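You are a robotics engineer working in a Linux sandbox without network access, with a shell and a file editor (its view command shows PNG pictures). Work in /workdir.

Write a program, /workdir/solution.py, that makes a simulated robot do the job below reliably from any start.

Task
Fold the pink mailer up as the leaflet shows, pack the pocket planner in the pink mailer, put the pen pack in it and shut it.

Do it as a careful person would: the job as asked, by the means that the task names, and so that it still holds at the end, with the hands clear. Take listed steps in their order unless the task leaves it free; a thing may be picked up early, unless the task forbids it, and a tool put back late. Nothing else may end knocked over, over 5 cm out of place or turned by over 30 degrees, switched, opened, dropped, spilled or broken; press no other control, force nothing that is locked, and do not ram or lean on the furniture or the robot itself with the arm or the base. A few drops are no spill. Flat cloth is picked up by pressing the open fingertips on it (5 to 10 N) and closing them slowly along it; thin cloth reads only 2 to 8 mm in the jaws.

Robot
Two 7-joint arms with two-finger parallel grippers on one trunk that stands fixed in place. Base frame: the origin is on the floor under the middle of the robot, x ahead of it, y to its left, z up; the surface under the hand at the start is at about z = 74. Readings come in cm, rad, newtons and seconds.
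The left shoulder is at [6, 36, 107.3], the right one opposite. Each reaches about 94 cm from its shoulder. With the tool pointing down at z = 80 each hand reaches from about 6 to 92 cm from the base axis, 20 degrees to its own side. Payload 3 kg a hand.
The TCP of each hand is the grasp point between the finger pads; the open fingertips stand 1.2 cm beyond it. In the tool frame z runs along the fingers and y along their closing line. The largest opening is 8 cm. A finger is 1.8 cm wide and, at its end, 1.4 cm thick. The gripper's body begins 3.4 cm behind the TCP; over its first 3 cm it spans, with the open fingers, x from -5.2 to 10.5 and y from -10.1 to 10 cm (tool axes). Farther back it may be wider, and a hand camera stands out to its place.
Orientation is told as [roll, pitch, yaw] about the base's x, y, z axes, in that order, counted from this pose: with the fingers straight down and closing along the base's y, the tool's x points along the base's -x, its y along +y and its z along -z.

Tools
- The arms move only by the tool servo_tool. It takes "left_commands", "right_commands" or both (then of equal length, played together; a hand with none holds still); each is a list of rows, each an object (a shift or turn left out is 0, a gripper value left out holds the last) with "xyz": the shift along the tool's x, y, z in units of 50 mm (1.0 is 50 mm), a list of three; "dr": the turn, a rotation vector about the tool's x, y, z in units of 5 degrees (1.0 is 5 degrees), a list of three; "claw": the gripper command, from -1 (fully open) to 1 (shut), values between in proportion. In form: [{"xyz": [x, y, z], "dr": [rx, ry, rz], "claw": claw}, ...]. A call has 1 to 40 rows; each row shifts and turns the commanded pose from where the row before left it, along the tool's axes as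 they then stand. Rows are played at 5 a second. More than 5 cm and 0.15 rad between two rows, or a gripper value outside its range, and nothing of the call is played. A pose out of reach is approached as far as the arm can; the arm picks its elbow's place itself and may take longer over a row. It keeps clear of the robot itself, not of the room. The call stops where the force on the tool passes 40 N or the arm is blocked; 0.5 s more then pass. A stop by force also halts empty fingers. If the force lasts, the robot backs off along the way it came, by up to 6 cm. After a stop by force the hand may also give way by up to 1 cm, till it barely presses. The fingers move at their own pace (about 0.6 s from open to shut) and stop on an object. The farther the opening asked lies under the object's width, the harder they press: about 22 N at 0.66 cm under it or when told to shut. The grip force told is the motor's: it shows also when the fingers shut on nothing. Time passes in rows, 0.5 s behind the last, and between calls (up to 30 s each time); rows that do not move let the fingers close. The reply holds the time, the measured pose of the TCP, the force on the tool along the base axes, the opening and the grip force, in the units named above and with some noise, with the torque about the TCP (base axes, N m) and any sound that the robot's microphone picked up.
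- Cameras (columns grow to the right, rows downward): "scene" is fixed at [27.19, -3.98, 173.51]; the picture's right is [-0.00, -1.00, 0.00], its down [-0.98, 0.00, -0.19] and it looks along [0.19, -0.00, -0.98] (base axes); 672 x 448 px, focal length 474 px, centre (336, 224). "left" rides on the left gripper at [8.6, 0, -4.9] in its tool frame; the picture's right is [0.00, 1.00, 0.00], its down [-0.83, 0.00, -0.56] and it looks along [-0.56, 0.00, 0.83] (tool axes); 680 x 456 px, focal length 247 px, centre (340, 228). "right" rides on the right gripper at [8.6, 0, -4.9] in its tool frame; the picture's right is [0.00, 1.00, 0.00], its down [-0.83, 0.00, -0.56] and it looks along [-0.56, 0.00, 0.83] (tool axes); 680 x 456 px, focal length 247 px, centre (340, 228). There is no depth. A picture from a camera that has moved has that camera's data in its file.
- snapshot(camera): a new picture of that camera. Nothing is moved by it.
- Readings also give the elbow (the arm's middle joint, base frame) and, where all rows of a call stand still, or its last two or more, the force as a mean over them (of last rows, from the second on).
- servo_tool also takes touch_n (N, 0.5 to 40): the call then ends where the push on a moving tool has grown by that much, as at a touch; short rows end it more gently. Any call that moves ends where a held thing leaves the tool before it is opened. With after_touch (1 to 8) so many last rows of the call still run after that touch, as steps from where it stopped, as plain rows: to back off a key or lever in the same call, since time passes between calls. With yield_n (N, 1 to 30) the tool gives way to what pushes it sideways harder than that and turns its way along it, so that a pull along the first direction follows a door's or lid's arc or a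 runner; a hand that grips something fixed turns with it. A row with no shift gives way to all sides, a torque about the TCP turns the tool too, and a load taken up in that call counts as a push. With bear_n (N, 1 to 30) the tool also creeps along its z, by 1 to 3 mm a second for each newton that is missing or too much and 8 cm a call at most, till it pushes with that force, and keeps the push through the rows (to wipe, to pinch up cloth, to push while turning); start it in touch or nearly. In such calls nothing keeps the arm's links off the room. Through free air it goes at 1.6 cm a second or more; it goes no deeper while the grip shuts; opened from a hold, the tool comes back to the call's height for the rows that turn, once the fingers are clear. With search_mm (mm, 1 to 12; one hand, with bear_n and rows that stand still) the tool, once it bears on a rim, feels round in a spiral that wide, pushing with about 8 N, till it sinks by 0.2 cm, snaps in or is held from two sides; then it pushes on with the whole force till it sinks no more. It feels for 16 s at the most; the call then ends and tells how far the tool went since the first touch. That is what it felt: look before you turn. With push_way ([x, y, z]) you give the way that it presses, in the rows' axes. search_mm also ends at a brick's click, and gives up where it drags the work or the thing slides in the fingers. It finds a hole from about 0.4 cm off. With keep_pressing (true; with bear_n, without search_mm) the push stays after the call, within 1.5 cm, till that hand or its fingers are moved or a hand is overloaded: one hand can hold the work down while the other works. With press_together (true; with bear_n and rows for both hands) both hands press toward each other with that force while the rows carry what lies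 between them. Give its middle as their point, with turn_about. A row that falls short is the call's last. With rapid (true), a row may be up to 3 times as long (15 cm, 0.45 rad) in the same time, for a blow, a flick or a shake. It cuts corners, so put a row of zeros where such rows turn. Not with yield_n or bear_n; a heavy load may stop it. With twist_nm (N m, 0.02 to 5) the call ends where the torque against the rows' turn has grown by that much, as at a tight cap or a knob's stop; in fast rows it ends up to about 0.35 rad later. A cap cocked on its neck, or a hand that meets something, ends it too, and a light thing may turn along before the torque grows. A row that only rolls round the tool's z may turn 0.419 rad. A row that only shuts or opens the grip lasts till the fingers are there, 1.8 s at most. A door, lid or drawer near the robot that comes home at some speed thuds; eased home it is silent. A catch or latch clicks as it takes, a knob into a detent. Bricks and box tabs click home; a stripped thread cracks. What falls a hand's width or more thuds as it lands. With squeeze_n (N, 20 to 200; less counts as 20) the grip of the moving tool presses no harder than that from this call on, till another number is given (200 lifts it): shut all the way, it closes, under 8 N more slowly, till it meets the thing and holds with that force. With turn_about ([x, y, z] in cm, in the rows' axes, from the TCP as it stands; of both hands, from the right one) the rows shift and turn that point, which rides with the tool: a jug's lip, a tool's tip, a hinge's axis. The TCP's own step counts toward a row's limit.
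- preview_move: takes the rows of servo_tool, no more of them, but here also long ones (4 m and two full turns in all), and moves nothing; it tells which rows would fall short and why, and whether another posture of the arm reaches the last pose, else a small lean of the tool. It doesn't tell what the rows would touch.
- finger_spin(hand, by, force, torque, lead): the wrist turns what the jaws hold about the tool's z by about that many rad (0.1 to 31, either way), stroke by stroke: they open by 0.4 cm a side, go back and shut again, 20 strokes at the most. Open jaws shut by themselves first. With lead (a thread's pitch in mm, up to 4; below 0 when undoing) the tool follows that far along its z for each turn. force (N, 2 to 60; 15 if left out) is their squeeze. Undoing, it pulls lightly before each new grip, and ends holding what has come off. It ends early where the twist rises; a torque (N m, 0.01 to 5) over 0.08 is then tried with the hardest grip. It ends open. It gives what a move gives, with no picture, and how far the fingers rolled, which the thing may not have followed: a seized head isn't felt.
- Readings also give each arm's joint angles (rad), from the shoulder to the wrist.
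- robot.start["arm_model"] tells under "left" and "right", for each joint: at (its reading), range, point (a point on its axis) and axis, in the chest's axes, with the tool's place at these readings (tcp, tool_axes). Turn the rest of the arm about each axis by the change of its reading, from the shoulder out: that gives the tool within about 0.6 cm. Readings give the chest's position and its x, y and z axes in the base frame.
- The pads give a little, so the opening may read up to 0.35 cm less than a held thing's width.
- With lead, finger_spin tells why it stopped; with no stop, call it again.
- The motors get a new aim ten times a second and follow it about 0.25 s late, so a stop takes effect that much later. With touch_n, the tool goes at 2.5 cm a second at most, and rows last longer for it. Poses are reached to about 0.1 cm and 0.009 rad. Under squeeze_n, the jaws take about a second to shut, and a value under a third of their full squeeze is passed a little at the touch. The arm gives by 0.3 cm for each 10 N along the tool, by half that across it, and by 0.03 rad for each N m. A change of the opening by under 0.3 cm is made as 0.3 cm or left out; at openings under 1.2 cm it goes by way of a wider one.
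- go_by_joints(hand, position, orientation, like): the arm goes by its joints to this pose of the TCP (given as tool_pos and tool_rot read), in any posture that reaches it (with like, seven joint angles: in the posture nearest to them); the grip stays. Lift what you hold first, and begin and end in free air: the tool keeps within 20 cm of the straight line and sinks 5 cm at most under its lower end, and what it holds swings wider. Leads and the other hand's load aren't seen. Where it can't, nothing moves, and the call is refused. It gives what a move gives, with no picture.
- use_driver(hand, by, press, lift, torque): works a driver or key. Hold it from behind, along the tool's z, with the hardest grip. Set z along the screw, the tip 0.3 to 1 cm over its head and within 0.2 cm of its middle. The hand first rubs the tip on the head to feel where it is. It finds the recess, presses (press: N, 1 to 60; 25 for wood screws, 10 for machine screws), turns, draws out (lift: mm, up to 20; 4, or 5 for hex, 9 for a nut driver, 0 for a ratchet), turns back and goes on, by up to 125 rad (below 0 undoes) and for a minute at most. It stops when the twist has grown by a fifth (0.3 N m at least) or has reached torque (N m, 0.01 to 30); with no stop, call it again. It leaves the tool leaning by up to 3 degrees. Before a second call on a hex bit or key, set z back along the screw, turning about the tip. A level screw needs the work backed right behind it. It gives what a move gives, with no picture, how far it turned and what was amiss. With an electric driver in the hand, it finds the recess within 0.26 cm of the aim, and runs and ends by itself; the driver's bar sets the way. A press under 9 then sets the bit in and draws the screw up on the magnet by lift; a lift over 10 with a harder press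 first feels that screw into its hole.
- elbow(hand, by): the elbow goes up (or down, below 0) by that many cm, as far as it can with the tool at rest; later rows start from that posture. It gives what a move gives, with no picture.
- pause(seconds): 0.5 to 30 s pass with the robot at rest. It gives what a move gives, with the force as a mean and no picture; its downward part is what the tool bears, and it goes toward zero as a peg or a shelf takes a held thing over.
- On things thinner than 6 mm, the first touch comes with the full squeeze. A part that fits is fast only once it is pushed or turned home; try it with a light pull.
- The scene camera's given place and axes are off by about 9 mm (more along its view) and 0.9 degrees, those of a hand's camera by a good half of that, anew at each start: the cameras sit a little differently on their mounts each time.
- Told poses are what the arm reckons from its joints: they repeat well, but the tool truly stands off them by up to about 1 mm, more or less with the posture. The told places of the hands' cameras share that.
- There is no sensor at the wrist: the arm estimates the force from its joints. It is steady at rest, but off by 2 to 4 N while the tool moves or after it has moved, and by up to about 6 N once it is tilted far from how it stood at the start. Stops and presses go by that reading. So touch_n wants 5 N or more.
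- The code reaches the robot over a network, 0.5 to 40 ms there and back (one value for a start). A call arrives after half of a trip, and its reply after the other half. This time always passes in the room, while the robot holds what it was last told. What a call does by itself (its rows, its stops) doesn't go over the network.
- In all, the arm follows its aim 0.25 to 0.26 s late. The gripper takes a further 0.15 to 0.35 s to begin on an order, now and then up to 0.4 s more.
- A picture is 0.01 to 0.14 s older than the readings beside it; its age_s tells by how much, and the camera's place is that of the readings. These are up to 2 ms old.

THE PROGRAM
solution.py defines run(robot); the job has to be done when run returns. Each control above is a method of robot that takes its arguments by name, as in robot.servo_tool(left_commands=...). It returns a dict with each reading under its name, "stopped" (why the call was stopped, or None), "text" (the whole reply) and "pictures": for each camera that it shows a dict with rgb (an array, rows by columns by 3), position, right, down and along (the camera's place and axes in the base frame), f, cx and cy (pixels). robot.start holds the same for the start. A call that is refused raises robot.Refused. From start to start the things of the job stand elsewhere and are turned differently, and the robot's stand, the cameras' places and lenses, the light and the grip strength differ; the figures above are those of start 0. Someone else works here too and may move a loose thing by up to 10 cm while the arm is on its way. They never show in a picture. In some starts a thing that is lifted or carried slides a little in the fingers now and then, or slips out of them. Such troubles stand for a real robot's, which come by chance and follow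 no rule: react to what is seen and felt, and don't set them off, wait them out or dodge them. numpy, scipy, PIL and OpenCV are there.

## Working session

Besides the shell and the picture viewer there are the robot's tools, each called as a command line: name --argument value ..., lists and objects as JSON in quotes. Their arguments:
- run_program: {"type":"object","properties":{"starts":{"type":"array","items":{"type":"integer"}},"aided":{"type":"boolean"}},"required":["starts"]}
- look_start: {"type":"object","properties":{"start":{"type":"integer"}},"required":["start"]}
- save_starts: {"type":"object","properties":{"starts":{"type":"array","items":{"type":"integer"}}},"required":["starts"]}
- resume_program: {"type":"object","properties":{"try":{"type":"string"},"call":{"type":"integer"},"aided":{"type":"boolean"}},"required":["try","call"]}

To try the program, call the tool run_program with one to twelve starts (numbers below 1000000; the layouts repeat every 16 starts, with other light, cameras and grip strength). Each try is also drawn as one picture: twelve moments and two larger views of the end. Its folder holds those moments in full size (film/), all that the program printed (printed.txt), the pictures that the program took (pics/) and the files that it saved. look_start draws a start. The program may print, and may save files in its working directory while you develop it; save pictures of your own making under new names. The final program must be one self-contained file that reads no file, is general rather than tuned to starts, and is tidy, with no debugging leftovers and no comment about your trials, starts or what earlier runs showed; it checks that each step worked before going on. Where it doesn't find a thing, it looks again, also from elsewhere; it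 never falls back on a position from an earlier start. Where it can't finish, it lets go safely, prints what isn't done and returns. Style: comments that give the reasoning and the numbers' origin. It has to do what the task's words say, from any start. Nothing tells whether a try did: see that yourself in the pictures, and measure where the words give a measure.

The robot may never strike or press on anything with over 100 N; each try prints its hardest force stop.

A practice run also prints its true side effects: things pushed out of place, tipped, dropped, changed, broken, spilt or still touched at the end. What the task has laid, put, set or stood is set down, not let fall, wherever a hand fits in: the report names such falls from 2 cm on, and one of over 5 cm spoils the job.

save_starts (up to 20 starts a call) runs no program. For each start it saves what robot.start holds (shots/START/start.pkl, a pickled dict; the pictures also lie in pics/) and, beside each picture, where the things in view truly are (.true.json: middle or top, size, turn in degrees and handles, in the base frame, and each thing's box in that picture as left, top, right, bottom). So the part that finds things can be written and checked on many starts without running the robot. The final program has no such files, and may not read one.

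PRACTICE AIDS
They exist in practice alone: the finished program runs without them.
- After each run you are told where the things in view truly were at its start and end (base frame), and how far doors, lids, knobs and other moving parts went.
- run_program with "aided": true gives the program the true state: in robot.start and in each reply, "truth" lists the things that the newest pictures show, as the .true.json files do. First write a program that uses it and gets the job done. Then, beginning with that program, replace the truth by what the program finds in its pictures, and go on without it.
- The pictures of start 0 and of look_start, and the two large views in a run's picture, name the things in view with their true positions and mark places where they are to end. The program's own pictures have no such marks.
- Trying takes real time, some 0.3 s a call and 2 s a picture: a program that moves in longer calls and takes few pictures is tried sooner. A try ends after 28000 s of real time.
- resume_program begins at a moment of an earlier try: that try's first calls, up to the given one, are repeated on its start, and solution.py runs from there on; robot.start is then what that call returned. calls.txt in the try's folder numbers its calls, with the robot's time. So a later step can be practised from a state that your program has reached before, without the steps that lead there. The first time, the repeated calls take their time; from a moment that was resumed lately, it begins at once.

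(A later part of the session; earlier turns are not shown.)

View /workdir/v/a.png

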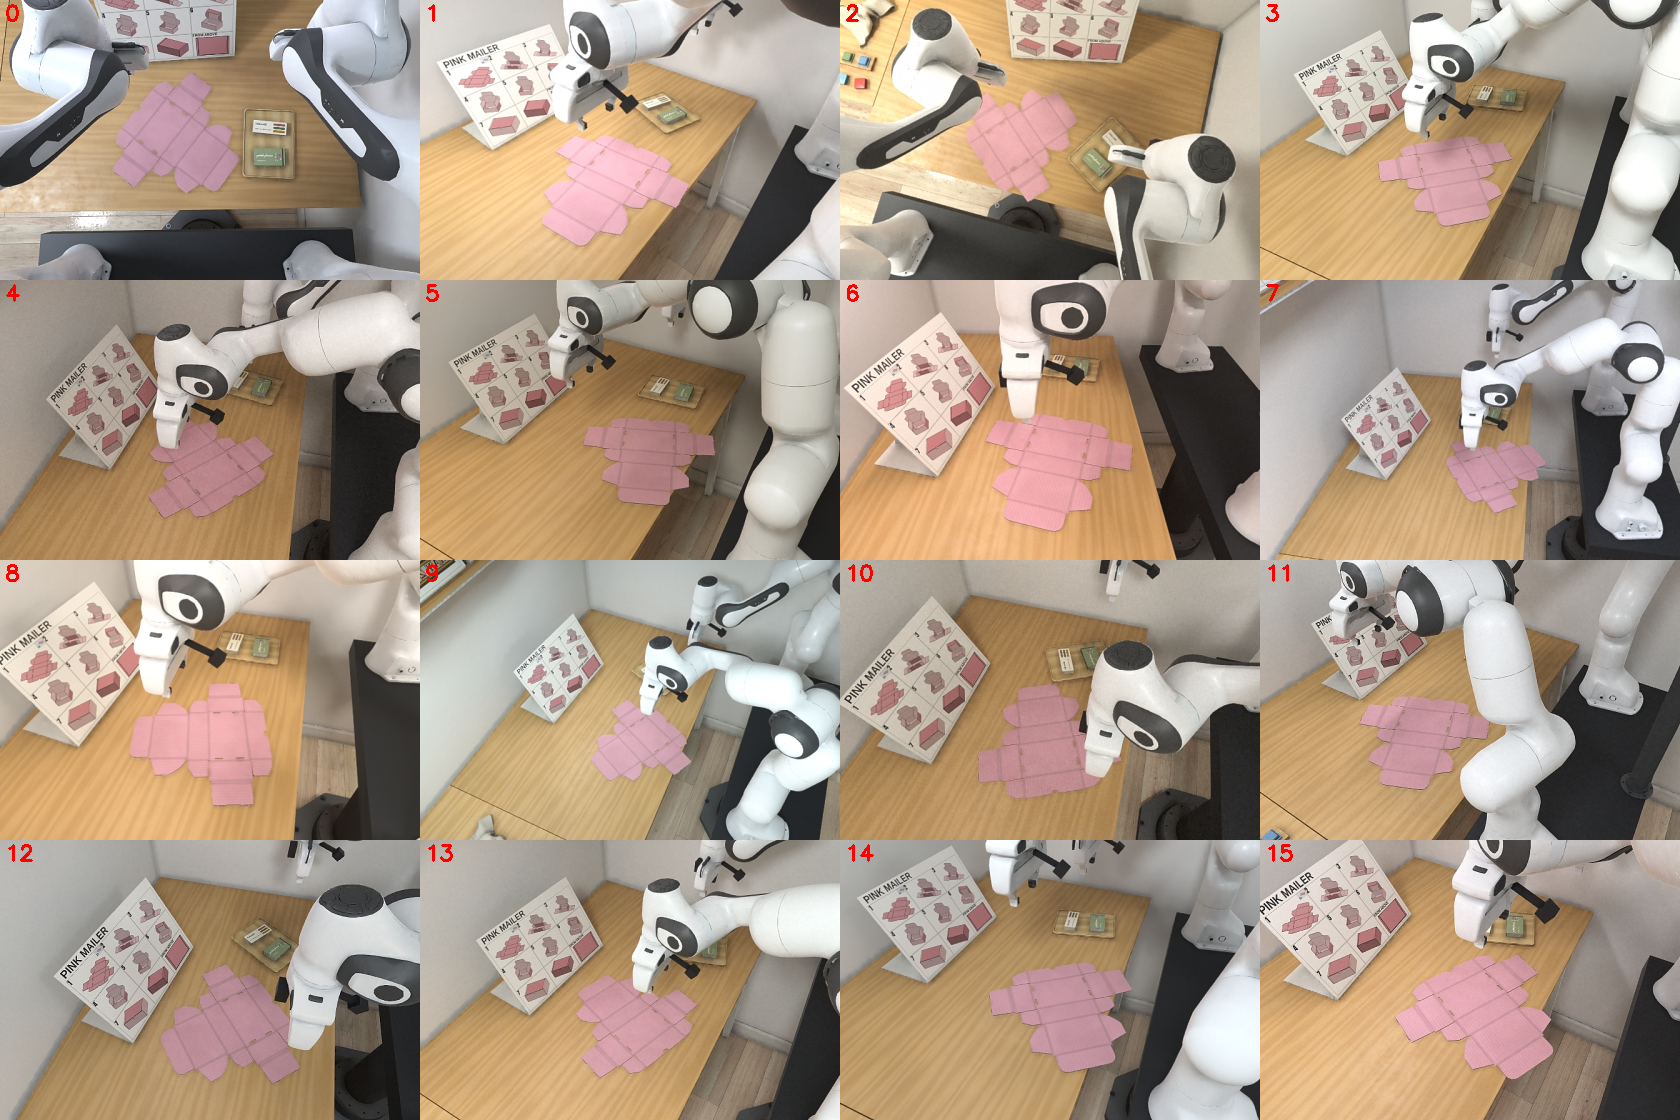

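```bash
cd /workdir; ls; cat lib.py st1.py
```

```text
e1.py
e10.py
e11.py
e12.py
e13.py
e14.py
e15.py
e16.py
e17.py
e18.py
e19.py
e2.py
e20.py
e21.py
e22.py
e23.py
e24.py
e25.py
e26.py
e27.py
e3.py
e4.py
e5.py
e6.py
e7.py
e8.py
e9.py
fit2.py
fit3.py
fit4.py
fitmeet.py
g1.py
g2.py
g3.py
g4.py
g5.py
kin.py
last.sh
lib.py
lib0.py
lib1.py
meet2.pkl
mysim.py
pics
runs
s1.pkl
s2.pkl
s3.pkl
shots
solution.py
st1.py
st2.py
st3.py
start0
t1.py
t2.py
t3.py
t4.py
t5.py
t6.py
t7.py
t8.py
v
import numpy as np, cv2, pickle
from scipy.spatial.transform import Rotation as Rot
np.set_printoptions(precision=2, suppress=True, linewidth=200)
R0 = np.diag([-1., 1., -1.])
def Rx(d): return Rot.from_euler('x', d, degrees=True).as_matrix()
def Ry(d): return Rot.from_euler('y', d, degrees=True).as_matrix()
def Rz(d): return Rot.from_euler('z', d, degrees=True).as_matrix()
def V(*a): return np.array(a, float)
def sd(a): return np.sin(np.radians(a))
def cd(a): return np.cos(np.radians(a))
def wrap(a): return (a + 180) % 360 - 180
def span(a, b, step): return np.linspace(a, b, int(np.ceil(abs(b - a) / step - 1e-9)) + 1)
ELB = False
CAM = V(8.6, 0, -4.9)
TIP = 1.23
H = ('left', 'right')
SH = {'front wall': 'F', 'back wall': 'B', 'lid': 'L', 'tuck flap': 'T', 'left front ear': 'lf', 'right front ear': 'rf', 'left back ear': 'lb', 'right back ear': 'rb',
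      'left outer wall': 'lO', 'left wall top': 'lT', 'left inner wall': 'lI', 'right outer wall': 'rO', 'right wall top': 'rT', 'right inner wall': 'rI', 'left lid wing': 'lW', 'right lid wing': 'rW'}
def ori(az, lean=0, lean_az=None):
    """camera (tool x) toward azimuth az; the hand leans by lean toward azimuth lean_az"""
    if lean_az is None: lean_az = az
    return Rz(lean_az) @ Ry(lean) @ Rz(-lean_az) @ Rz(az - 180) @ R0
def azimuth(v): return np.degrees(np.arctan2(v[1], v[0]))
def easy_az(h, p):
    side = 1 if h == 'left' else -1
    return 180 - 50 * side + 1.3 * azimuth(p - V(6, 36 * side, 0))
def twist(h, p, R): return wrap(azimuth(R[:, 0]) - easy_az(h, p))
class Fail(Exception): pass
class Frame:
    def __init__(s, o, M): s.o = np.array(o, float); s.M = M
    def sub(s, o=(0, 0, 0), turn=0): return Frame(s.pt(o), s.M @ Rz(turn))
    def mirror(s, side): return Frame(s.o, s.M @ np.diag([side, 1., 1.]))
    def pt(s, p): return s.o + s.M @ np.array(p, float)
    def local(s, p): return s.M.T @ (np.array(p, float) - s.o)
    def __call__(s, p, R, gap=None, pt=(0, 0, 0)):
        """waypoint that puts the tool point pt (from the tip centre) at p"""
        tcp = s.pt(np.array(p, float) - R @ (np.array(pt, float) + V(0, 0, TIP)))
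        return (tcp, s.M @ R @ np.diag([1, np.sign(np.linalg.det(s.M)), 1]), gap)
class Bot:
    def __init__(s, robot):
        s.r = robot; s.last = robot.start; s.cmd = {}; s.n = 0; s.T = {}; s.F = Frame((0, 0, 74), np.eye(3))
        for h in H: s.sync(h)
        s.read()
    def read(s): s.T = {x['name']: x for x in (s.last.get('truth') or [])}
    def frame(s):
        m = s.T['pink mailer']; yaw = m['yaw']
        P = [(t['pivot'], n) for n, t in s.T.items() if 'axis' in t and n[12:] in ('front wall', 'back wall', 'left outer wall', 'right outer wall')]
        if P:
            es = [wrap(np.degrees(np.arctan2(s.T[n]['axis'][1], s.T[n]['axis'][0])) - yaw + 45) % 90 - 45 for p, n in P]
            yaw += np.clip(np.mean(es), -.5, .5)
        s.F = Frame((m['centre'][0], m['centre'][1], 74), Rz(yaw)); s.yaw = yaw
        return s.F
    def sync(s, h): s.cmd[h] = s.pose(h)
    def pose(s, h): return np.array(s.last[h + '_tool_pos'], float), Rot.from_euler('xyz', s.last[h + '_tool_rot']).as_matrix() @ R0
    def tip(s, h):
        p, R = s.pose(h); return p + TIP * R[:, 2]
    def force(s, h): return np.array(s.last[h + '_wrist_force'])
    def go(s, moves, step=4.0, turn=0.13, say=None, hold=0, ok=False, **kw):
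        W = {h: list(w) for h, w in moves.items()}
        K = max(len(w) for w in W.values())
        for h in W: W[h] += [W[h][-1]] * (K - len(W[h]))
        rows = {h: [] for h in W}; ends = {h: [] for h in W}; cur = {h: s.cmd[h] for h in W}
        for k in range(K):
            rv = {h: Rot.from_matrix(cur[h][1].T @ W[h][k][1]).as_rotvec() for h in W}
            n = max(1, int(np.ceil(max(max(np.linalg.norm(W[h][k][0] - cur[h][0]) / step, np.linalg.norm(rv[h]) / turn) for h in W) - 1e-6)))
            for h in W:
                p, R = cur[h]; d = (W[h][k][0] - p) / n
                for i in range(n):
                    row = {'xyz': list(R.T @ d / 5), 'dr': list(np.degrees(rv[h] / n) / 5)}
                    if W[h][k][2] is not None: row['claw'] = float(1 - W[h][k][2] / 4)
                    rows[h].append(row); R = R @ Rot.from_rotvec(rv[h] / n).as_matrix(); p = p + d
                    ends[h].append((p, R))
                cur[h] = (p, R)
        for h in W:
            rows[h] += [{}] * hold; ends[h] += [ends[h][-1]] * hold
        N = len(rows[h]); notes = []
        for i in range(0, N, 40):
            s.last = s.r.servo_tool(**{h + '_commands': rows[h][i:i + 40] for h in W}, **kw); s.n += 1
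            for h in W: s.cmd[h] = ends[h][min(N, i + 40) - 1]
            notes += [l for l in s.last['text'].split('\n') if l and not any(k in l.split(':')[0] for k in ('time_s', 'tool_pos', 'tool_rot', 'wrist_force', 'mean force', 'torque', 'finger_gap', 'grip_force', 'joint angles', 'elbow', 'chest', 'joints allow', 'stops so far', 'stopped in'))]
            if s.last['stopped']:
                notes.append('STOP ' + s.last['stopped'][:100])
                for h in W: s.sync(h)
                break
            if 'out of reach' in s.last['text']:
                for h in W: s.sync(h)
                break
        if notes: print('  NOTE', s.n, *notes)
        s.read()
        if say is not None: s.say(say)
        if not ok and 'touch_n' not in kw and (s.last['stopped'] or 'out of reach' in s.last['text']): s.say('FAIL'); print([s.last[h + '_joint angles'] for h in H]); raise Fail
        return s.last
    def travel(s, moves, **kw):
        """free-air move that turns each wrist the way its last joint allows"""
        out = {}
        for h, way in moves.items():
            (p0, Ra), (p1, Rb, gap) = s.cmd[h], way[0]
            a0, a1 = (easy_az(h, p) + twist(h, p, R) for p, R in ((p0, Ra), (p1, Rb)))
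            Ra, Rb = Rz(-a0) @ Ra, Rz(-a1) @ Rb; rv = Rot.from_matrix(Ra.T @ Rb).as_rotvec()
            out[h] = [(p0 + (p1 - p0) * t, Rz(a0 + (a1 - a0) * t) @ Ra @ Rot.from_rotvec(rv * t).as_matrix(), gap) for t in (1 / 3, 2 / 3)] + list(way)
        return s.go(out, **kw)
    def wing_out(s, h):
        p, R = s.cmd[h]; q = s.last[h + '_joint angles']; e0 = s.last[h + '_elbow']; t0 = s.last['time_s']
        like = {'left': [-.9, 1.05, 1.05, 2.15, -1.1, .7], 'right': [-.2, 1.25, 1., 1.65, -1.1, .6]}[h] + [q[6]]
        s.last = s.r.go_by_joints(hand=h, position=list(p), orientation=list(Rot.from_matrix(R @ R0).as_euler('xyz')), like=like); s.n += 1; s.read()
        print('  elbow', h, e0, '->', s.last[h + '_elbow'], '%.1fs' % (s.last['time_s'] - t0), s.last['stopped'], '%.2f' % np.linalg.norm(s.pose(h)[0] - p))
    def pause(s, t):
        s.last = s.r.pause(seconds=t); s.n += 1; s.read()
        if 'heard' in s.last['text']: print('  NOTE', [l for l in s.last['text'].split('\n') if 'heard' in l])
    def ang(s): return {SH[n[12:]]: t['now'] for n, t in s.T.items() if n[12:] in SH}
    def say(s, txt=''):
        m = s.T.get('pink mailer'); a = s.ang(); f = lambda v, d=1: '[' + ' '.join('%.*f' % (d, x) for x in v) + ']'
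        print('%s #%d' % (txt, s.n), *['%s%s F%s g%.2f' % (h[0].upper(), f(s.F.local(s.tip(h))), f(s.F.M.T @ s.force(h), 0), s.last[h + '_finger_gap']) + (' e%s' % f(s.last[h + '_elbow'][1:], 0) if ELB else '') for h in H],
              '' if not m else 'M%s %.0f t%s' % (f(s.F.local(m['centre'])), wrap(m['yaw'] - s.yaw), m['tilt']), ' '.join('%s=%.0f' % (k, a[k]) for k in SH.values() if k in a and abs(a[k]) > 1.5))
    def snap(s, c, name=None):
        s.last = dict(s.last, **s.r.snapshot(camera=c)); s.n += 1; s.read()
        p = s.last['pictures'][c]
        if name: pickle.dump(dict(p, truth=s.T), open(name + '.pkl', 'wb'))
        return p
    def overview(s, c=None):
        if c is None: c = s.frame().pt((0, 5, 0))
        s.travel({'left': [(V(*c[:2], 74) + V(2, 0, 28), Ry(30) @ R0, 8)], 'right': [(V(45, -30, 105), R0, 8)]})
        s.snap('left'); return s.frame()
BOARD = .29
FRONT = V(-.9, 0, 0)     # fingertip edge on the side away from the camera
def blend(keys, step):
    out = []
    for a, c in zip(keys, keys[1:]):
        a, c = V(*a), V(*c)
        out += [a + (c - a) * t for t in span(0, 1, step / max(step, np.abs(c - a).max()))[1:]]
    return out
def run(robot):
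    try: main(Bot(robot))
    except Fail: pass
def press(b, h, F, p, az, lean, gap, force=20, lean_az=None, high=8):
    R = ori(az, lean, lean_az); p = V(p[0], p[1], BOARD + .9 * abs(sd(lean)))
    b.go({h: [F(p + V(0, 0, high), R, gap), F(p + V(0, 0, .8), R)]})
    b.go({h: [F(p - V(0, 0, force / 25), R)]}, step=.4)
def release(b, h, up=8):
    p, R = b.cmd[h]
    b.go({h: [(p + V(0, 0, 1.5), R, None), (p + V(0, 0, up), R, None)]}, step=2)
def lift_edge(b, h, E, r, lean=12, bite=.4, top=55, say=None):
    """E: origin on the hinge, the panel reaches out along -y to r. Ends with the panel at 50 degrees on the finger."""
    g = 6.5; w = g / 2 + .7
    A = V(-.9, -w, 0); B = V(-.9, w, 0)
    def P(x, a, rr): return V(x, -rr * cd(a), rr * sd(a))
    def Q(lean, roll, yaw): return Rz(yaw) @ Ry(-roll) @ ori(-90, lean)
    def finger(pt): 
        p, R = b.pose(h); return E.local(p + R @ (pt + V(0, 0, TIP)))
    R = Q(-lean, -4, 6); rr = r - bite; out = P(w, 0, r + .6)
    b.go({h: [E(out + V(0, 0, 3), R, g, A), E(out + V(0, 0, .5), R, g, A)]})
    b.go({h: [E(out + V(0, 0, -.1), R, g, A), E(P(w, 0, rr) + V(0, 0, -.05), R, g, A)]}, step=.25, say=say)
    b.go({h: [E(P(w, 8 * t, rr), Q(-lean, -4 + 5 * t, 6), g, A) for t in (.25, .5, .75, 1)]}, say=say)
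    at = finger(A); sag = V(0, 0, rr * sd(8) - at[2])
    edge = np.hypot(at[1], at[2]) - .18
    if say is not None: print(' edge %.2f' % (edge - r), end='')
    a1 = np.degrees(.95 / r); roll = 4
    rr = edge - bite + .1
    b.go({h: [E(P(w, a1, rr) + sag, Q(-lean, roll, y), g, A) for y in (6, 3, 1, -1)]}, say=say)
    way = []
    for a in span(a1, top, 2.5):
        u = np.interp(a, [30, 50], [1, 0])
        way.append(E(P(-w, a, rr - .15 + np.interp(a, [25, 45], [0, bite - .1])) + sag * u, Q(np.interp(a, [20, 55], [-lean, 40]), roll * u, np.interp(a, [a1, a1 + 6], [-2, -6]) * u), g, B - V(0, 0, .55)))
    b.go({h: way}, turn=.09, say=say)
def wall_way(E, a0, a1, r=4.8):
    way = []
    for a in span(a0, a1, 5):
        way.append(E(V(0, -r * cd(a) - .15 * sd(a), .15 + r * sd(a) - .15 * cd(a)), ori(-90, 40), None, FRONT))
    return way
def cage(b, F, yaw0, site, turn, end=None, z=.12, step=.7):
    """One stroke. site: where the pivot is turned; returns the turn made"""
    pivot = V(0, 4.5, 0); best = None
    for s in (1, -1):
        P = [V(-s * 14.6, -7.2, 0), V(s * 8.85, 22.7, 0)]
        for L, R in (P, P[::-1]):
            psi = wrap(yaw0 + np.degrees(np.arctan2(*(L - R)[1::-1])) - 90)
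            if not -68 <= psi <= 45: continue
            t = np.clip(psi + turn, -68, 45) - psi
            score = abs(t) - .05 * abs(psi + t + 10)
            if best is None or score > best[0]: best = (score, t, L, R)
    _, t, L, R = best
    def at(p, a): G = Frame((p[0], p[1], 74), Rz(yaw0 + a)); return G.sub(-pivot)
    az = {h: min((0, 180), key=lambda a: max(abs(twist(h, *G(q, ori(a))[:2])) for G in (F, at(site, t / 2), at(site, t)))) for h, q in (('left', L), ('right', R))}
    def both(Gs, z, out=0): return {h: [G(q + out * np.sign(q) + V(0, 0, z), ori(az[h]), 0) for G in Gs] for h, q in (('left', L), ('right', R))}
    b.travel(both([F], 12)); b.go(both([F], .8)); b.go(both([F], z), step=.4, say='down')
    b.go(both([at(site, 0)], z), step=step, ok=True, say='slid')
    Gs = [at(site, a) for a in span(0, t, 5)]
    if end is not None and abs(t - turn) < 1: Gs.append(at(end, t))
    b.go(both(Gs, z), step=step, ok=True, say='turned')
    b.go(both(Gs[-1:], .4, 1), step=.5); b.go(both(Gs[-1:], 12, 1))
    return t
def front_wall(b, F):
    E = F.sub((0, -5.4, 0))
    b.travel({'left': [F((0, -20, 15), ori(-90))], 'right': [F((0, 10, 15), ori(90))]})
    press(b, 'right', F, (0, 2.5), 90, 22, 6, 25)
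    b.snap('left')
    for i in range(4):
        lift_edge(b, 'left', E, 5.75); b.say('lift')
        if b.ang()['F'] > 30: break
        b.go({'left': [E((0, -7, 6), ori(-90))]})
    b.go({'left': wall_way(E, 60, 125)}, say='over')
    b.pause(3)
    b.go({'left': wall_way(E, 120, 65) + [E((0, -6, 9), ori(-90, 20))]}, say='front')
    release(b, 'right')
```

```bash
cd /workdir; cat st2.py st3.py e17.py e25.py e27.py
```

```text
def swing(G, B, A, short=0, gap=None, out=0):
    K = Frame(G.pt((0, 5.4, .145)), G.M @ Rx(-B)).sub((0, short - 5.4, -.145))
    return grip(K, gap, out, A, 13, 2.5)
def back_wall(b, F, A0=75):
    G = F.mirror(-1)
    b.travel({'right': [F((3, 25, 15), ori(90))], 'left': [swing(G, 0, A0, 0, 4, 8)]})
    b.go({'left': [swing(G, 0, A0, 0, 4)]})
    b.go({'left': [swing(G, 0, A0, 0, 0)]}, hold=3, say='pinch')
    press(b, 'right', F, (1, 20.7), 90, 25, 6, 22)
    K = [(0, A0, 0), (10, 75, .3), (25, 70, .35), (45, 45, .3), (65, 10, .25), (95, -20, .25)]
    b.go({'left': [swing(G, *q) for q in blend(K, 5)]}, say='95')
    b.go({'right': [F((1, 21.5, 3), ori(90, 25)), F((1, 45, 14), ori(90, 20))]}, say='free')
    b.go({'left': [swing(G, *q) for q in blend([(95, -20, .25), (115, -10, .3), (137, -5, .35)], 5)]}, say='137')
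    b.pause(8)
    b.go({'left': [swing(G, *q) for q in blend([(137, -5, .35), (100, 0, .1), (80, 15, 0), (40, 55, 0), (0, 90, 0)], 5)]}, say='back')
def carry(b, h, F, to, yaw):
    p, R = b.cmd[h]; K = Frame((*to, 74), Rz(yaw)); yaw0 = azimuth(F.M[:, 0]); turn = wrap(yaw - yaw0); way = []
    for t in span(0, 1, .2):
        N = Frame(F.o + (K.o - F.o) * t, Rz(yaw0 + turn * t))
        way.append((N.pt(F.local(p) + V(0, 0, .4)), N.M @ F.M.T @ R, None))
    b.go({h: way + [(K.pt(F.local(p)), way[-1][1], None)]}, step=2.5)
    b.F = K; b.yaw = yaw; b.say('carried')
    return K
def handover(b, to, G):
    """hand 'to' takes the front wall on the -x side of G; the other lets go"""
    other = H[to == 'left']
    b.travel({to: [grip(G, 2.5, 16)]}); b.wing_out(to)
    b.go({to: [grip(G, 2.5)]})
    b.go({to: [grip(G, 0)]}, hold=2)
    p, R = b.cmd[other]
    b.go({other: [(p, R, 2.5)]}, hold=1)
    b.go({other: [(p - 6 * R[:, 2], R, None), (G.pt((18, -5, 16)), R, None)]}, say='handed')
def grip(G, gap=None, out=0, wall=90, lean=25, z=3.25):
    """holder on the front wall, on the -x side of G"""
    W = Frame(G.pt((-5, -5.4, .145)), G.M @ Rx(90 - wall)); R = ori(180, lean)
    return W(V(0, 0, z) - out * R[:, 2], R, gap)
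INNER = V(0, 4.7, 0)
def ear_way(G, s, y0, a0, a1, lean=0, r=3.7, z=2.6, up=0):
    """s = -1: front ear, +1: back ear"""
    way = []
    for e in span(a0, a1, 7.5):
        u, n = V(cd(e), -s * sd(e), 0), V(-sd(e), -s * cd(e), 0)
        way.append(G(V(8.48, y0, z + up) + r * u - (.145 + .7 * abs(sd(e)) + .9 * abs(cd(e))) * n, ori(-90, lean), 8, INNER))
    return way
def front_ear(b, h, G, top=160):
    b.travel({h: ear_way(G, -1, -5.4, -15, -15, up=10) + ear_way(G, -1, -5.4, -15, -15)})
    b.go({h: ear_way(G, -1, -5.4, -15, top)}, say='fe')
    b.pause(4)
    b.go({h: ear_way(G, -1, -5.4, top, 65) + ear_way(G, -1, -5.4, 65, 65, up=7)}, say='fe back')
def back_ear(b, h, G, top=160):
    def fork(e, out=0, side=0):
        R = ori(-.6 * e, np.interp(e, [25, 65], [35, 17])); u, n = V(cd(e), -sd(e), 0), V(-sd(e), -cd(e), 0)
        return G(V(8.48, 6.4, 3.2) + 3.6 * u + side * n - out * R[:, 2], R, 4)
    b.travel({h: [fork(0, 12)]}); b.wing_out(h)
    b.go({h: [fork(0)]}, say='fork')
    b.go({h: [fork(e, 0, 1.85) for e in span(0, 85, 7)]}, say='be1')
    b.go({h: [fork(e, 0, 1.85) for e in span(80, 50, 7)] + [fork(45), fork(45, 7)]}, say='be1 back')
    b.go({h: ear_way(G, 1, 6.3, 25, 25, 20, 4, up=6)}, hold=2)
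    b.go({h: ear_way(G, 1, 6.3, 25, 25, 20, 4) + ear_way(G, 1, 6.1, 30, top, 20)}, say='be2')
    b.pause(4)
    b.go({h: ear_way(G, 1, 6.1, top, 65, 20) + ear_way(G, 1, 6.1, 65, 65, 20, up=7)}, say='be back')
def chain(O, phi, r):
    """point r along the inner wall's outer face"""
    d = lambda a: V(cd(a), 0, sd(a))
    return V(8.82, 0, .145) + 5.9 * d(O) + .67 * d(O + phi / 2) + r * d(O + phi) + .145 * d(O + phi - 90)
def side_wall(b, ho, h, G, far=14.7):
    def rolled(a): return Frame(G.pt((-far, 0, 0)), G.M @ Ry(-a)).sub((far, 0, 0))
    def finger(K, p, lean, gap, edge): return K(p, ori(-90 + .5 * max(lean - 10, 0), lean, 0), gap, V(0, gap / 2 + 1.4 * edge, 0))
    roll = np.degrees(7 / (21.07 + far)); K = rolled(roll); e = G.local(K.pt((21.07, 0, 0)))
    b.travel({h: [finger(G, e + V(2.5, 0, 9), 35, 0, 1)]}); b.wing_out(h)
    b.go({ho: [grip(K)], h: [finger(G, e + V(2.5, 0, 5), 35, 0, 1)]}, say='rolled')
    b.go({h: [finger(G, e + V(1.5, 0, -2.2), 35, 0, 1), finger(G, e + V(-.9, 0, -2.2), 35, 0, 1)]}, step=1, say='under')
    Q = blend([(roll, 5, 0), (roll / 2, 25, 8), (0, 50, 20), (0, 75, 35)], 5)
    b.go({ho: [grip(rolled(a)) for a, O, phi in Q], h: [finger(rolled(a), chain(O, phi, 4.4), np.interp(O, [40, 75], [35, 10]), 0, 1) for a, O, phi in Q]}, say='raised')
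    b.go({h: [finger(G, chain(O, phi, 4.4), lean, gap, 1) for O, phi, lean, gap in blend([(75, 35, 10, 0), (90, 50, 0, 6), (90, 90, 0, 7)], 5)]}, say='level')
    way = []
    for beta in span(0, 60, 7.5):
        p = chain(90, 90 + beta, np.interp(beta, [0, 30, 60], [3.4, 4.2, 3.7]))
        way.append(finger(G, p, 0, np.interp(beta, [0, 45, 60], [7, 10.3 - p[0], 9.8 - p[0]]) if beta > 0 else 7, 0))
    b.go({h: way[:5]}, step=.5, say='30'); b.go({h: way[5:]}, step=.5, say='60')
    b.go({h: [G((x, 0, z), ori(-90), g) for x, z, g in blend([(7.9, 2.8, 3.6), (8.4, 3, 1.3)], .5)]}, say='near')
    def at(z, g=None): return G((8.48, 0, z), ori(-90), g)
    b.go({h: [at(2.8, 1.0)]}, hold=2, ok=True)
    b.go({h: [at(2.3, 1.0)]}, hold=2, say='pinch', ok=True)
    heard = 0
    for i in range(8):
        b.go({h: [at(2.0), at(.65)] * 2}, step=.5, say='cycle', ok=True)
        heard += b.last['text'].count('click')
        if heard and G.local(b.tip(h))[2] < 1.68: break
    b.go({h: [at(2.3, 3)]}, hold=2)
    b.go({h: [at(9), G((16, 0, 14), ori(-90))]}, say='up')
def nudge(b, h, G, y=3):
    R = ori(0, 25)
    b.travel({h: [G((15, 3, 18), R, 0), G((15, 16, 19), R), G((6, 16, 19), R)]})
    b.go({h: [G((6, y, 19), R)]}, step=1.5, say='nudged')
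    b.go({h: [G((6, 12, 19), R)]}, step=.6, say='eased')
    b.go({h: [G((18, 12, 19), R)]})
def main(b):
    F = b.overview()
    for i in range(4):
        cage(b, F, b.yaw, (56, 18), wrap(178 - b.yaw), (54, 18)); F = b.overview(V(54,18,0)); print(F.o, b.yaw)
        if abs(wrap(b.yaw - 178)) < 6: break
    front_wall(b, F); F = b.frame()
    b.travel({'right':[F((0,25,15),ori(90))],'left':[F((0,-10,15),ori(0))]}); b.snap('left'); F = b.frame()
    back_wall(b, F)
    b.snap('left'); b.say('end')
def main(b):
    F = b.F = Frame((55, 15, 74), Rz(90)); b.yaw = 90
    F = carry(b, 'left', F, (55, 15), 97)
    for s, ho, h in ((1, 'right', 'left'), (-1, 'left', 'right')):
        G = F.mirror(s); handover(b, ho, G); back_ear(b, h, G); front_ear(b, h, G)
    for s, ho, h in ((1, 'right', 'left'), (-1, 'left', 'right')):
        G = F.mirror(s); handover(b, ho, G)
        if s == 1: nudge(b, h, G)
        side_wall(b, ho, h, G, 14.7 if s == 1 else 8.97)
    b.snap('right'); b.say('end')
def main(b):
    G = b.F = Frame((55, 15, 74), Rz(97)); b.yaw = 97; h = 'left'
    def at(z, g=None, x=8.48, tw=0, y=0): return G((x, y, z), ori(-90 + tw), g)
    b.go({h: [at(2.2, None, 8.7)]}, step=.2, say='8.7', ok=True)
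    for x in (9, 9.25, 9.5, 9.75, 10):
        b.go({h: [at(2.2, None, x)]}, step=.06, say='x%.1f' % x, ok=True)
        if (G.M.T @ b.force(h))[0] < -9: break
    b.go({h: [at(.6, None, x)]}, step=.2, hold=5, say='press', ok=True)
    b.go({h: [at(.6, None, x - .8), at(.6, None, x)] * 2 + [at(.6, None, x - .6)]}, step=.3, hold=5, say='rock', ok=True)
    b.go({h: [at(2.2, None, 8.5)]}, say='unload', ok=True)
```

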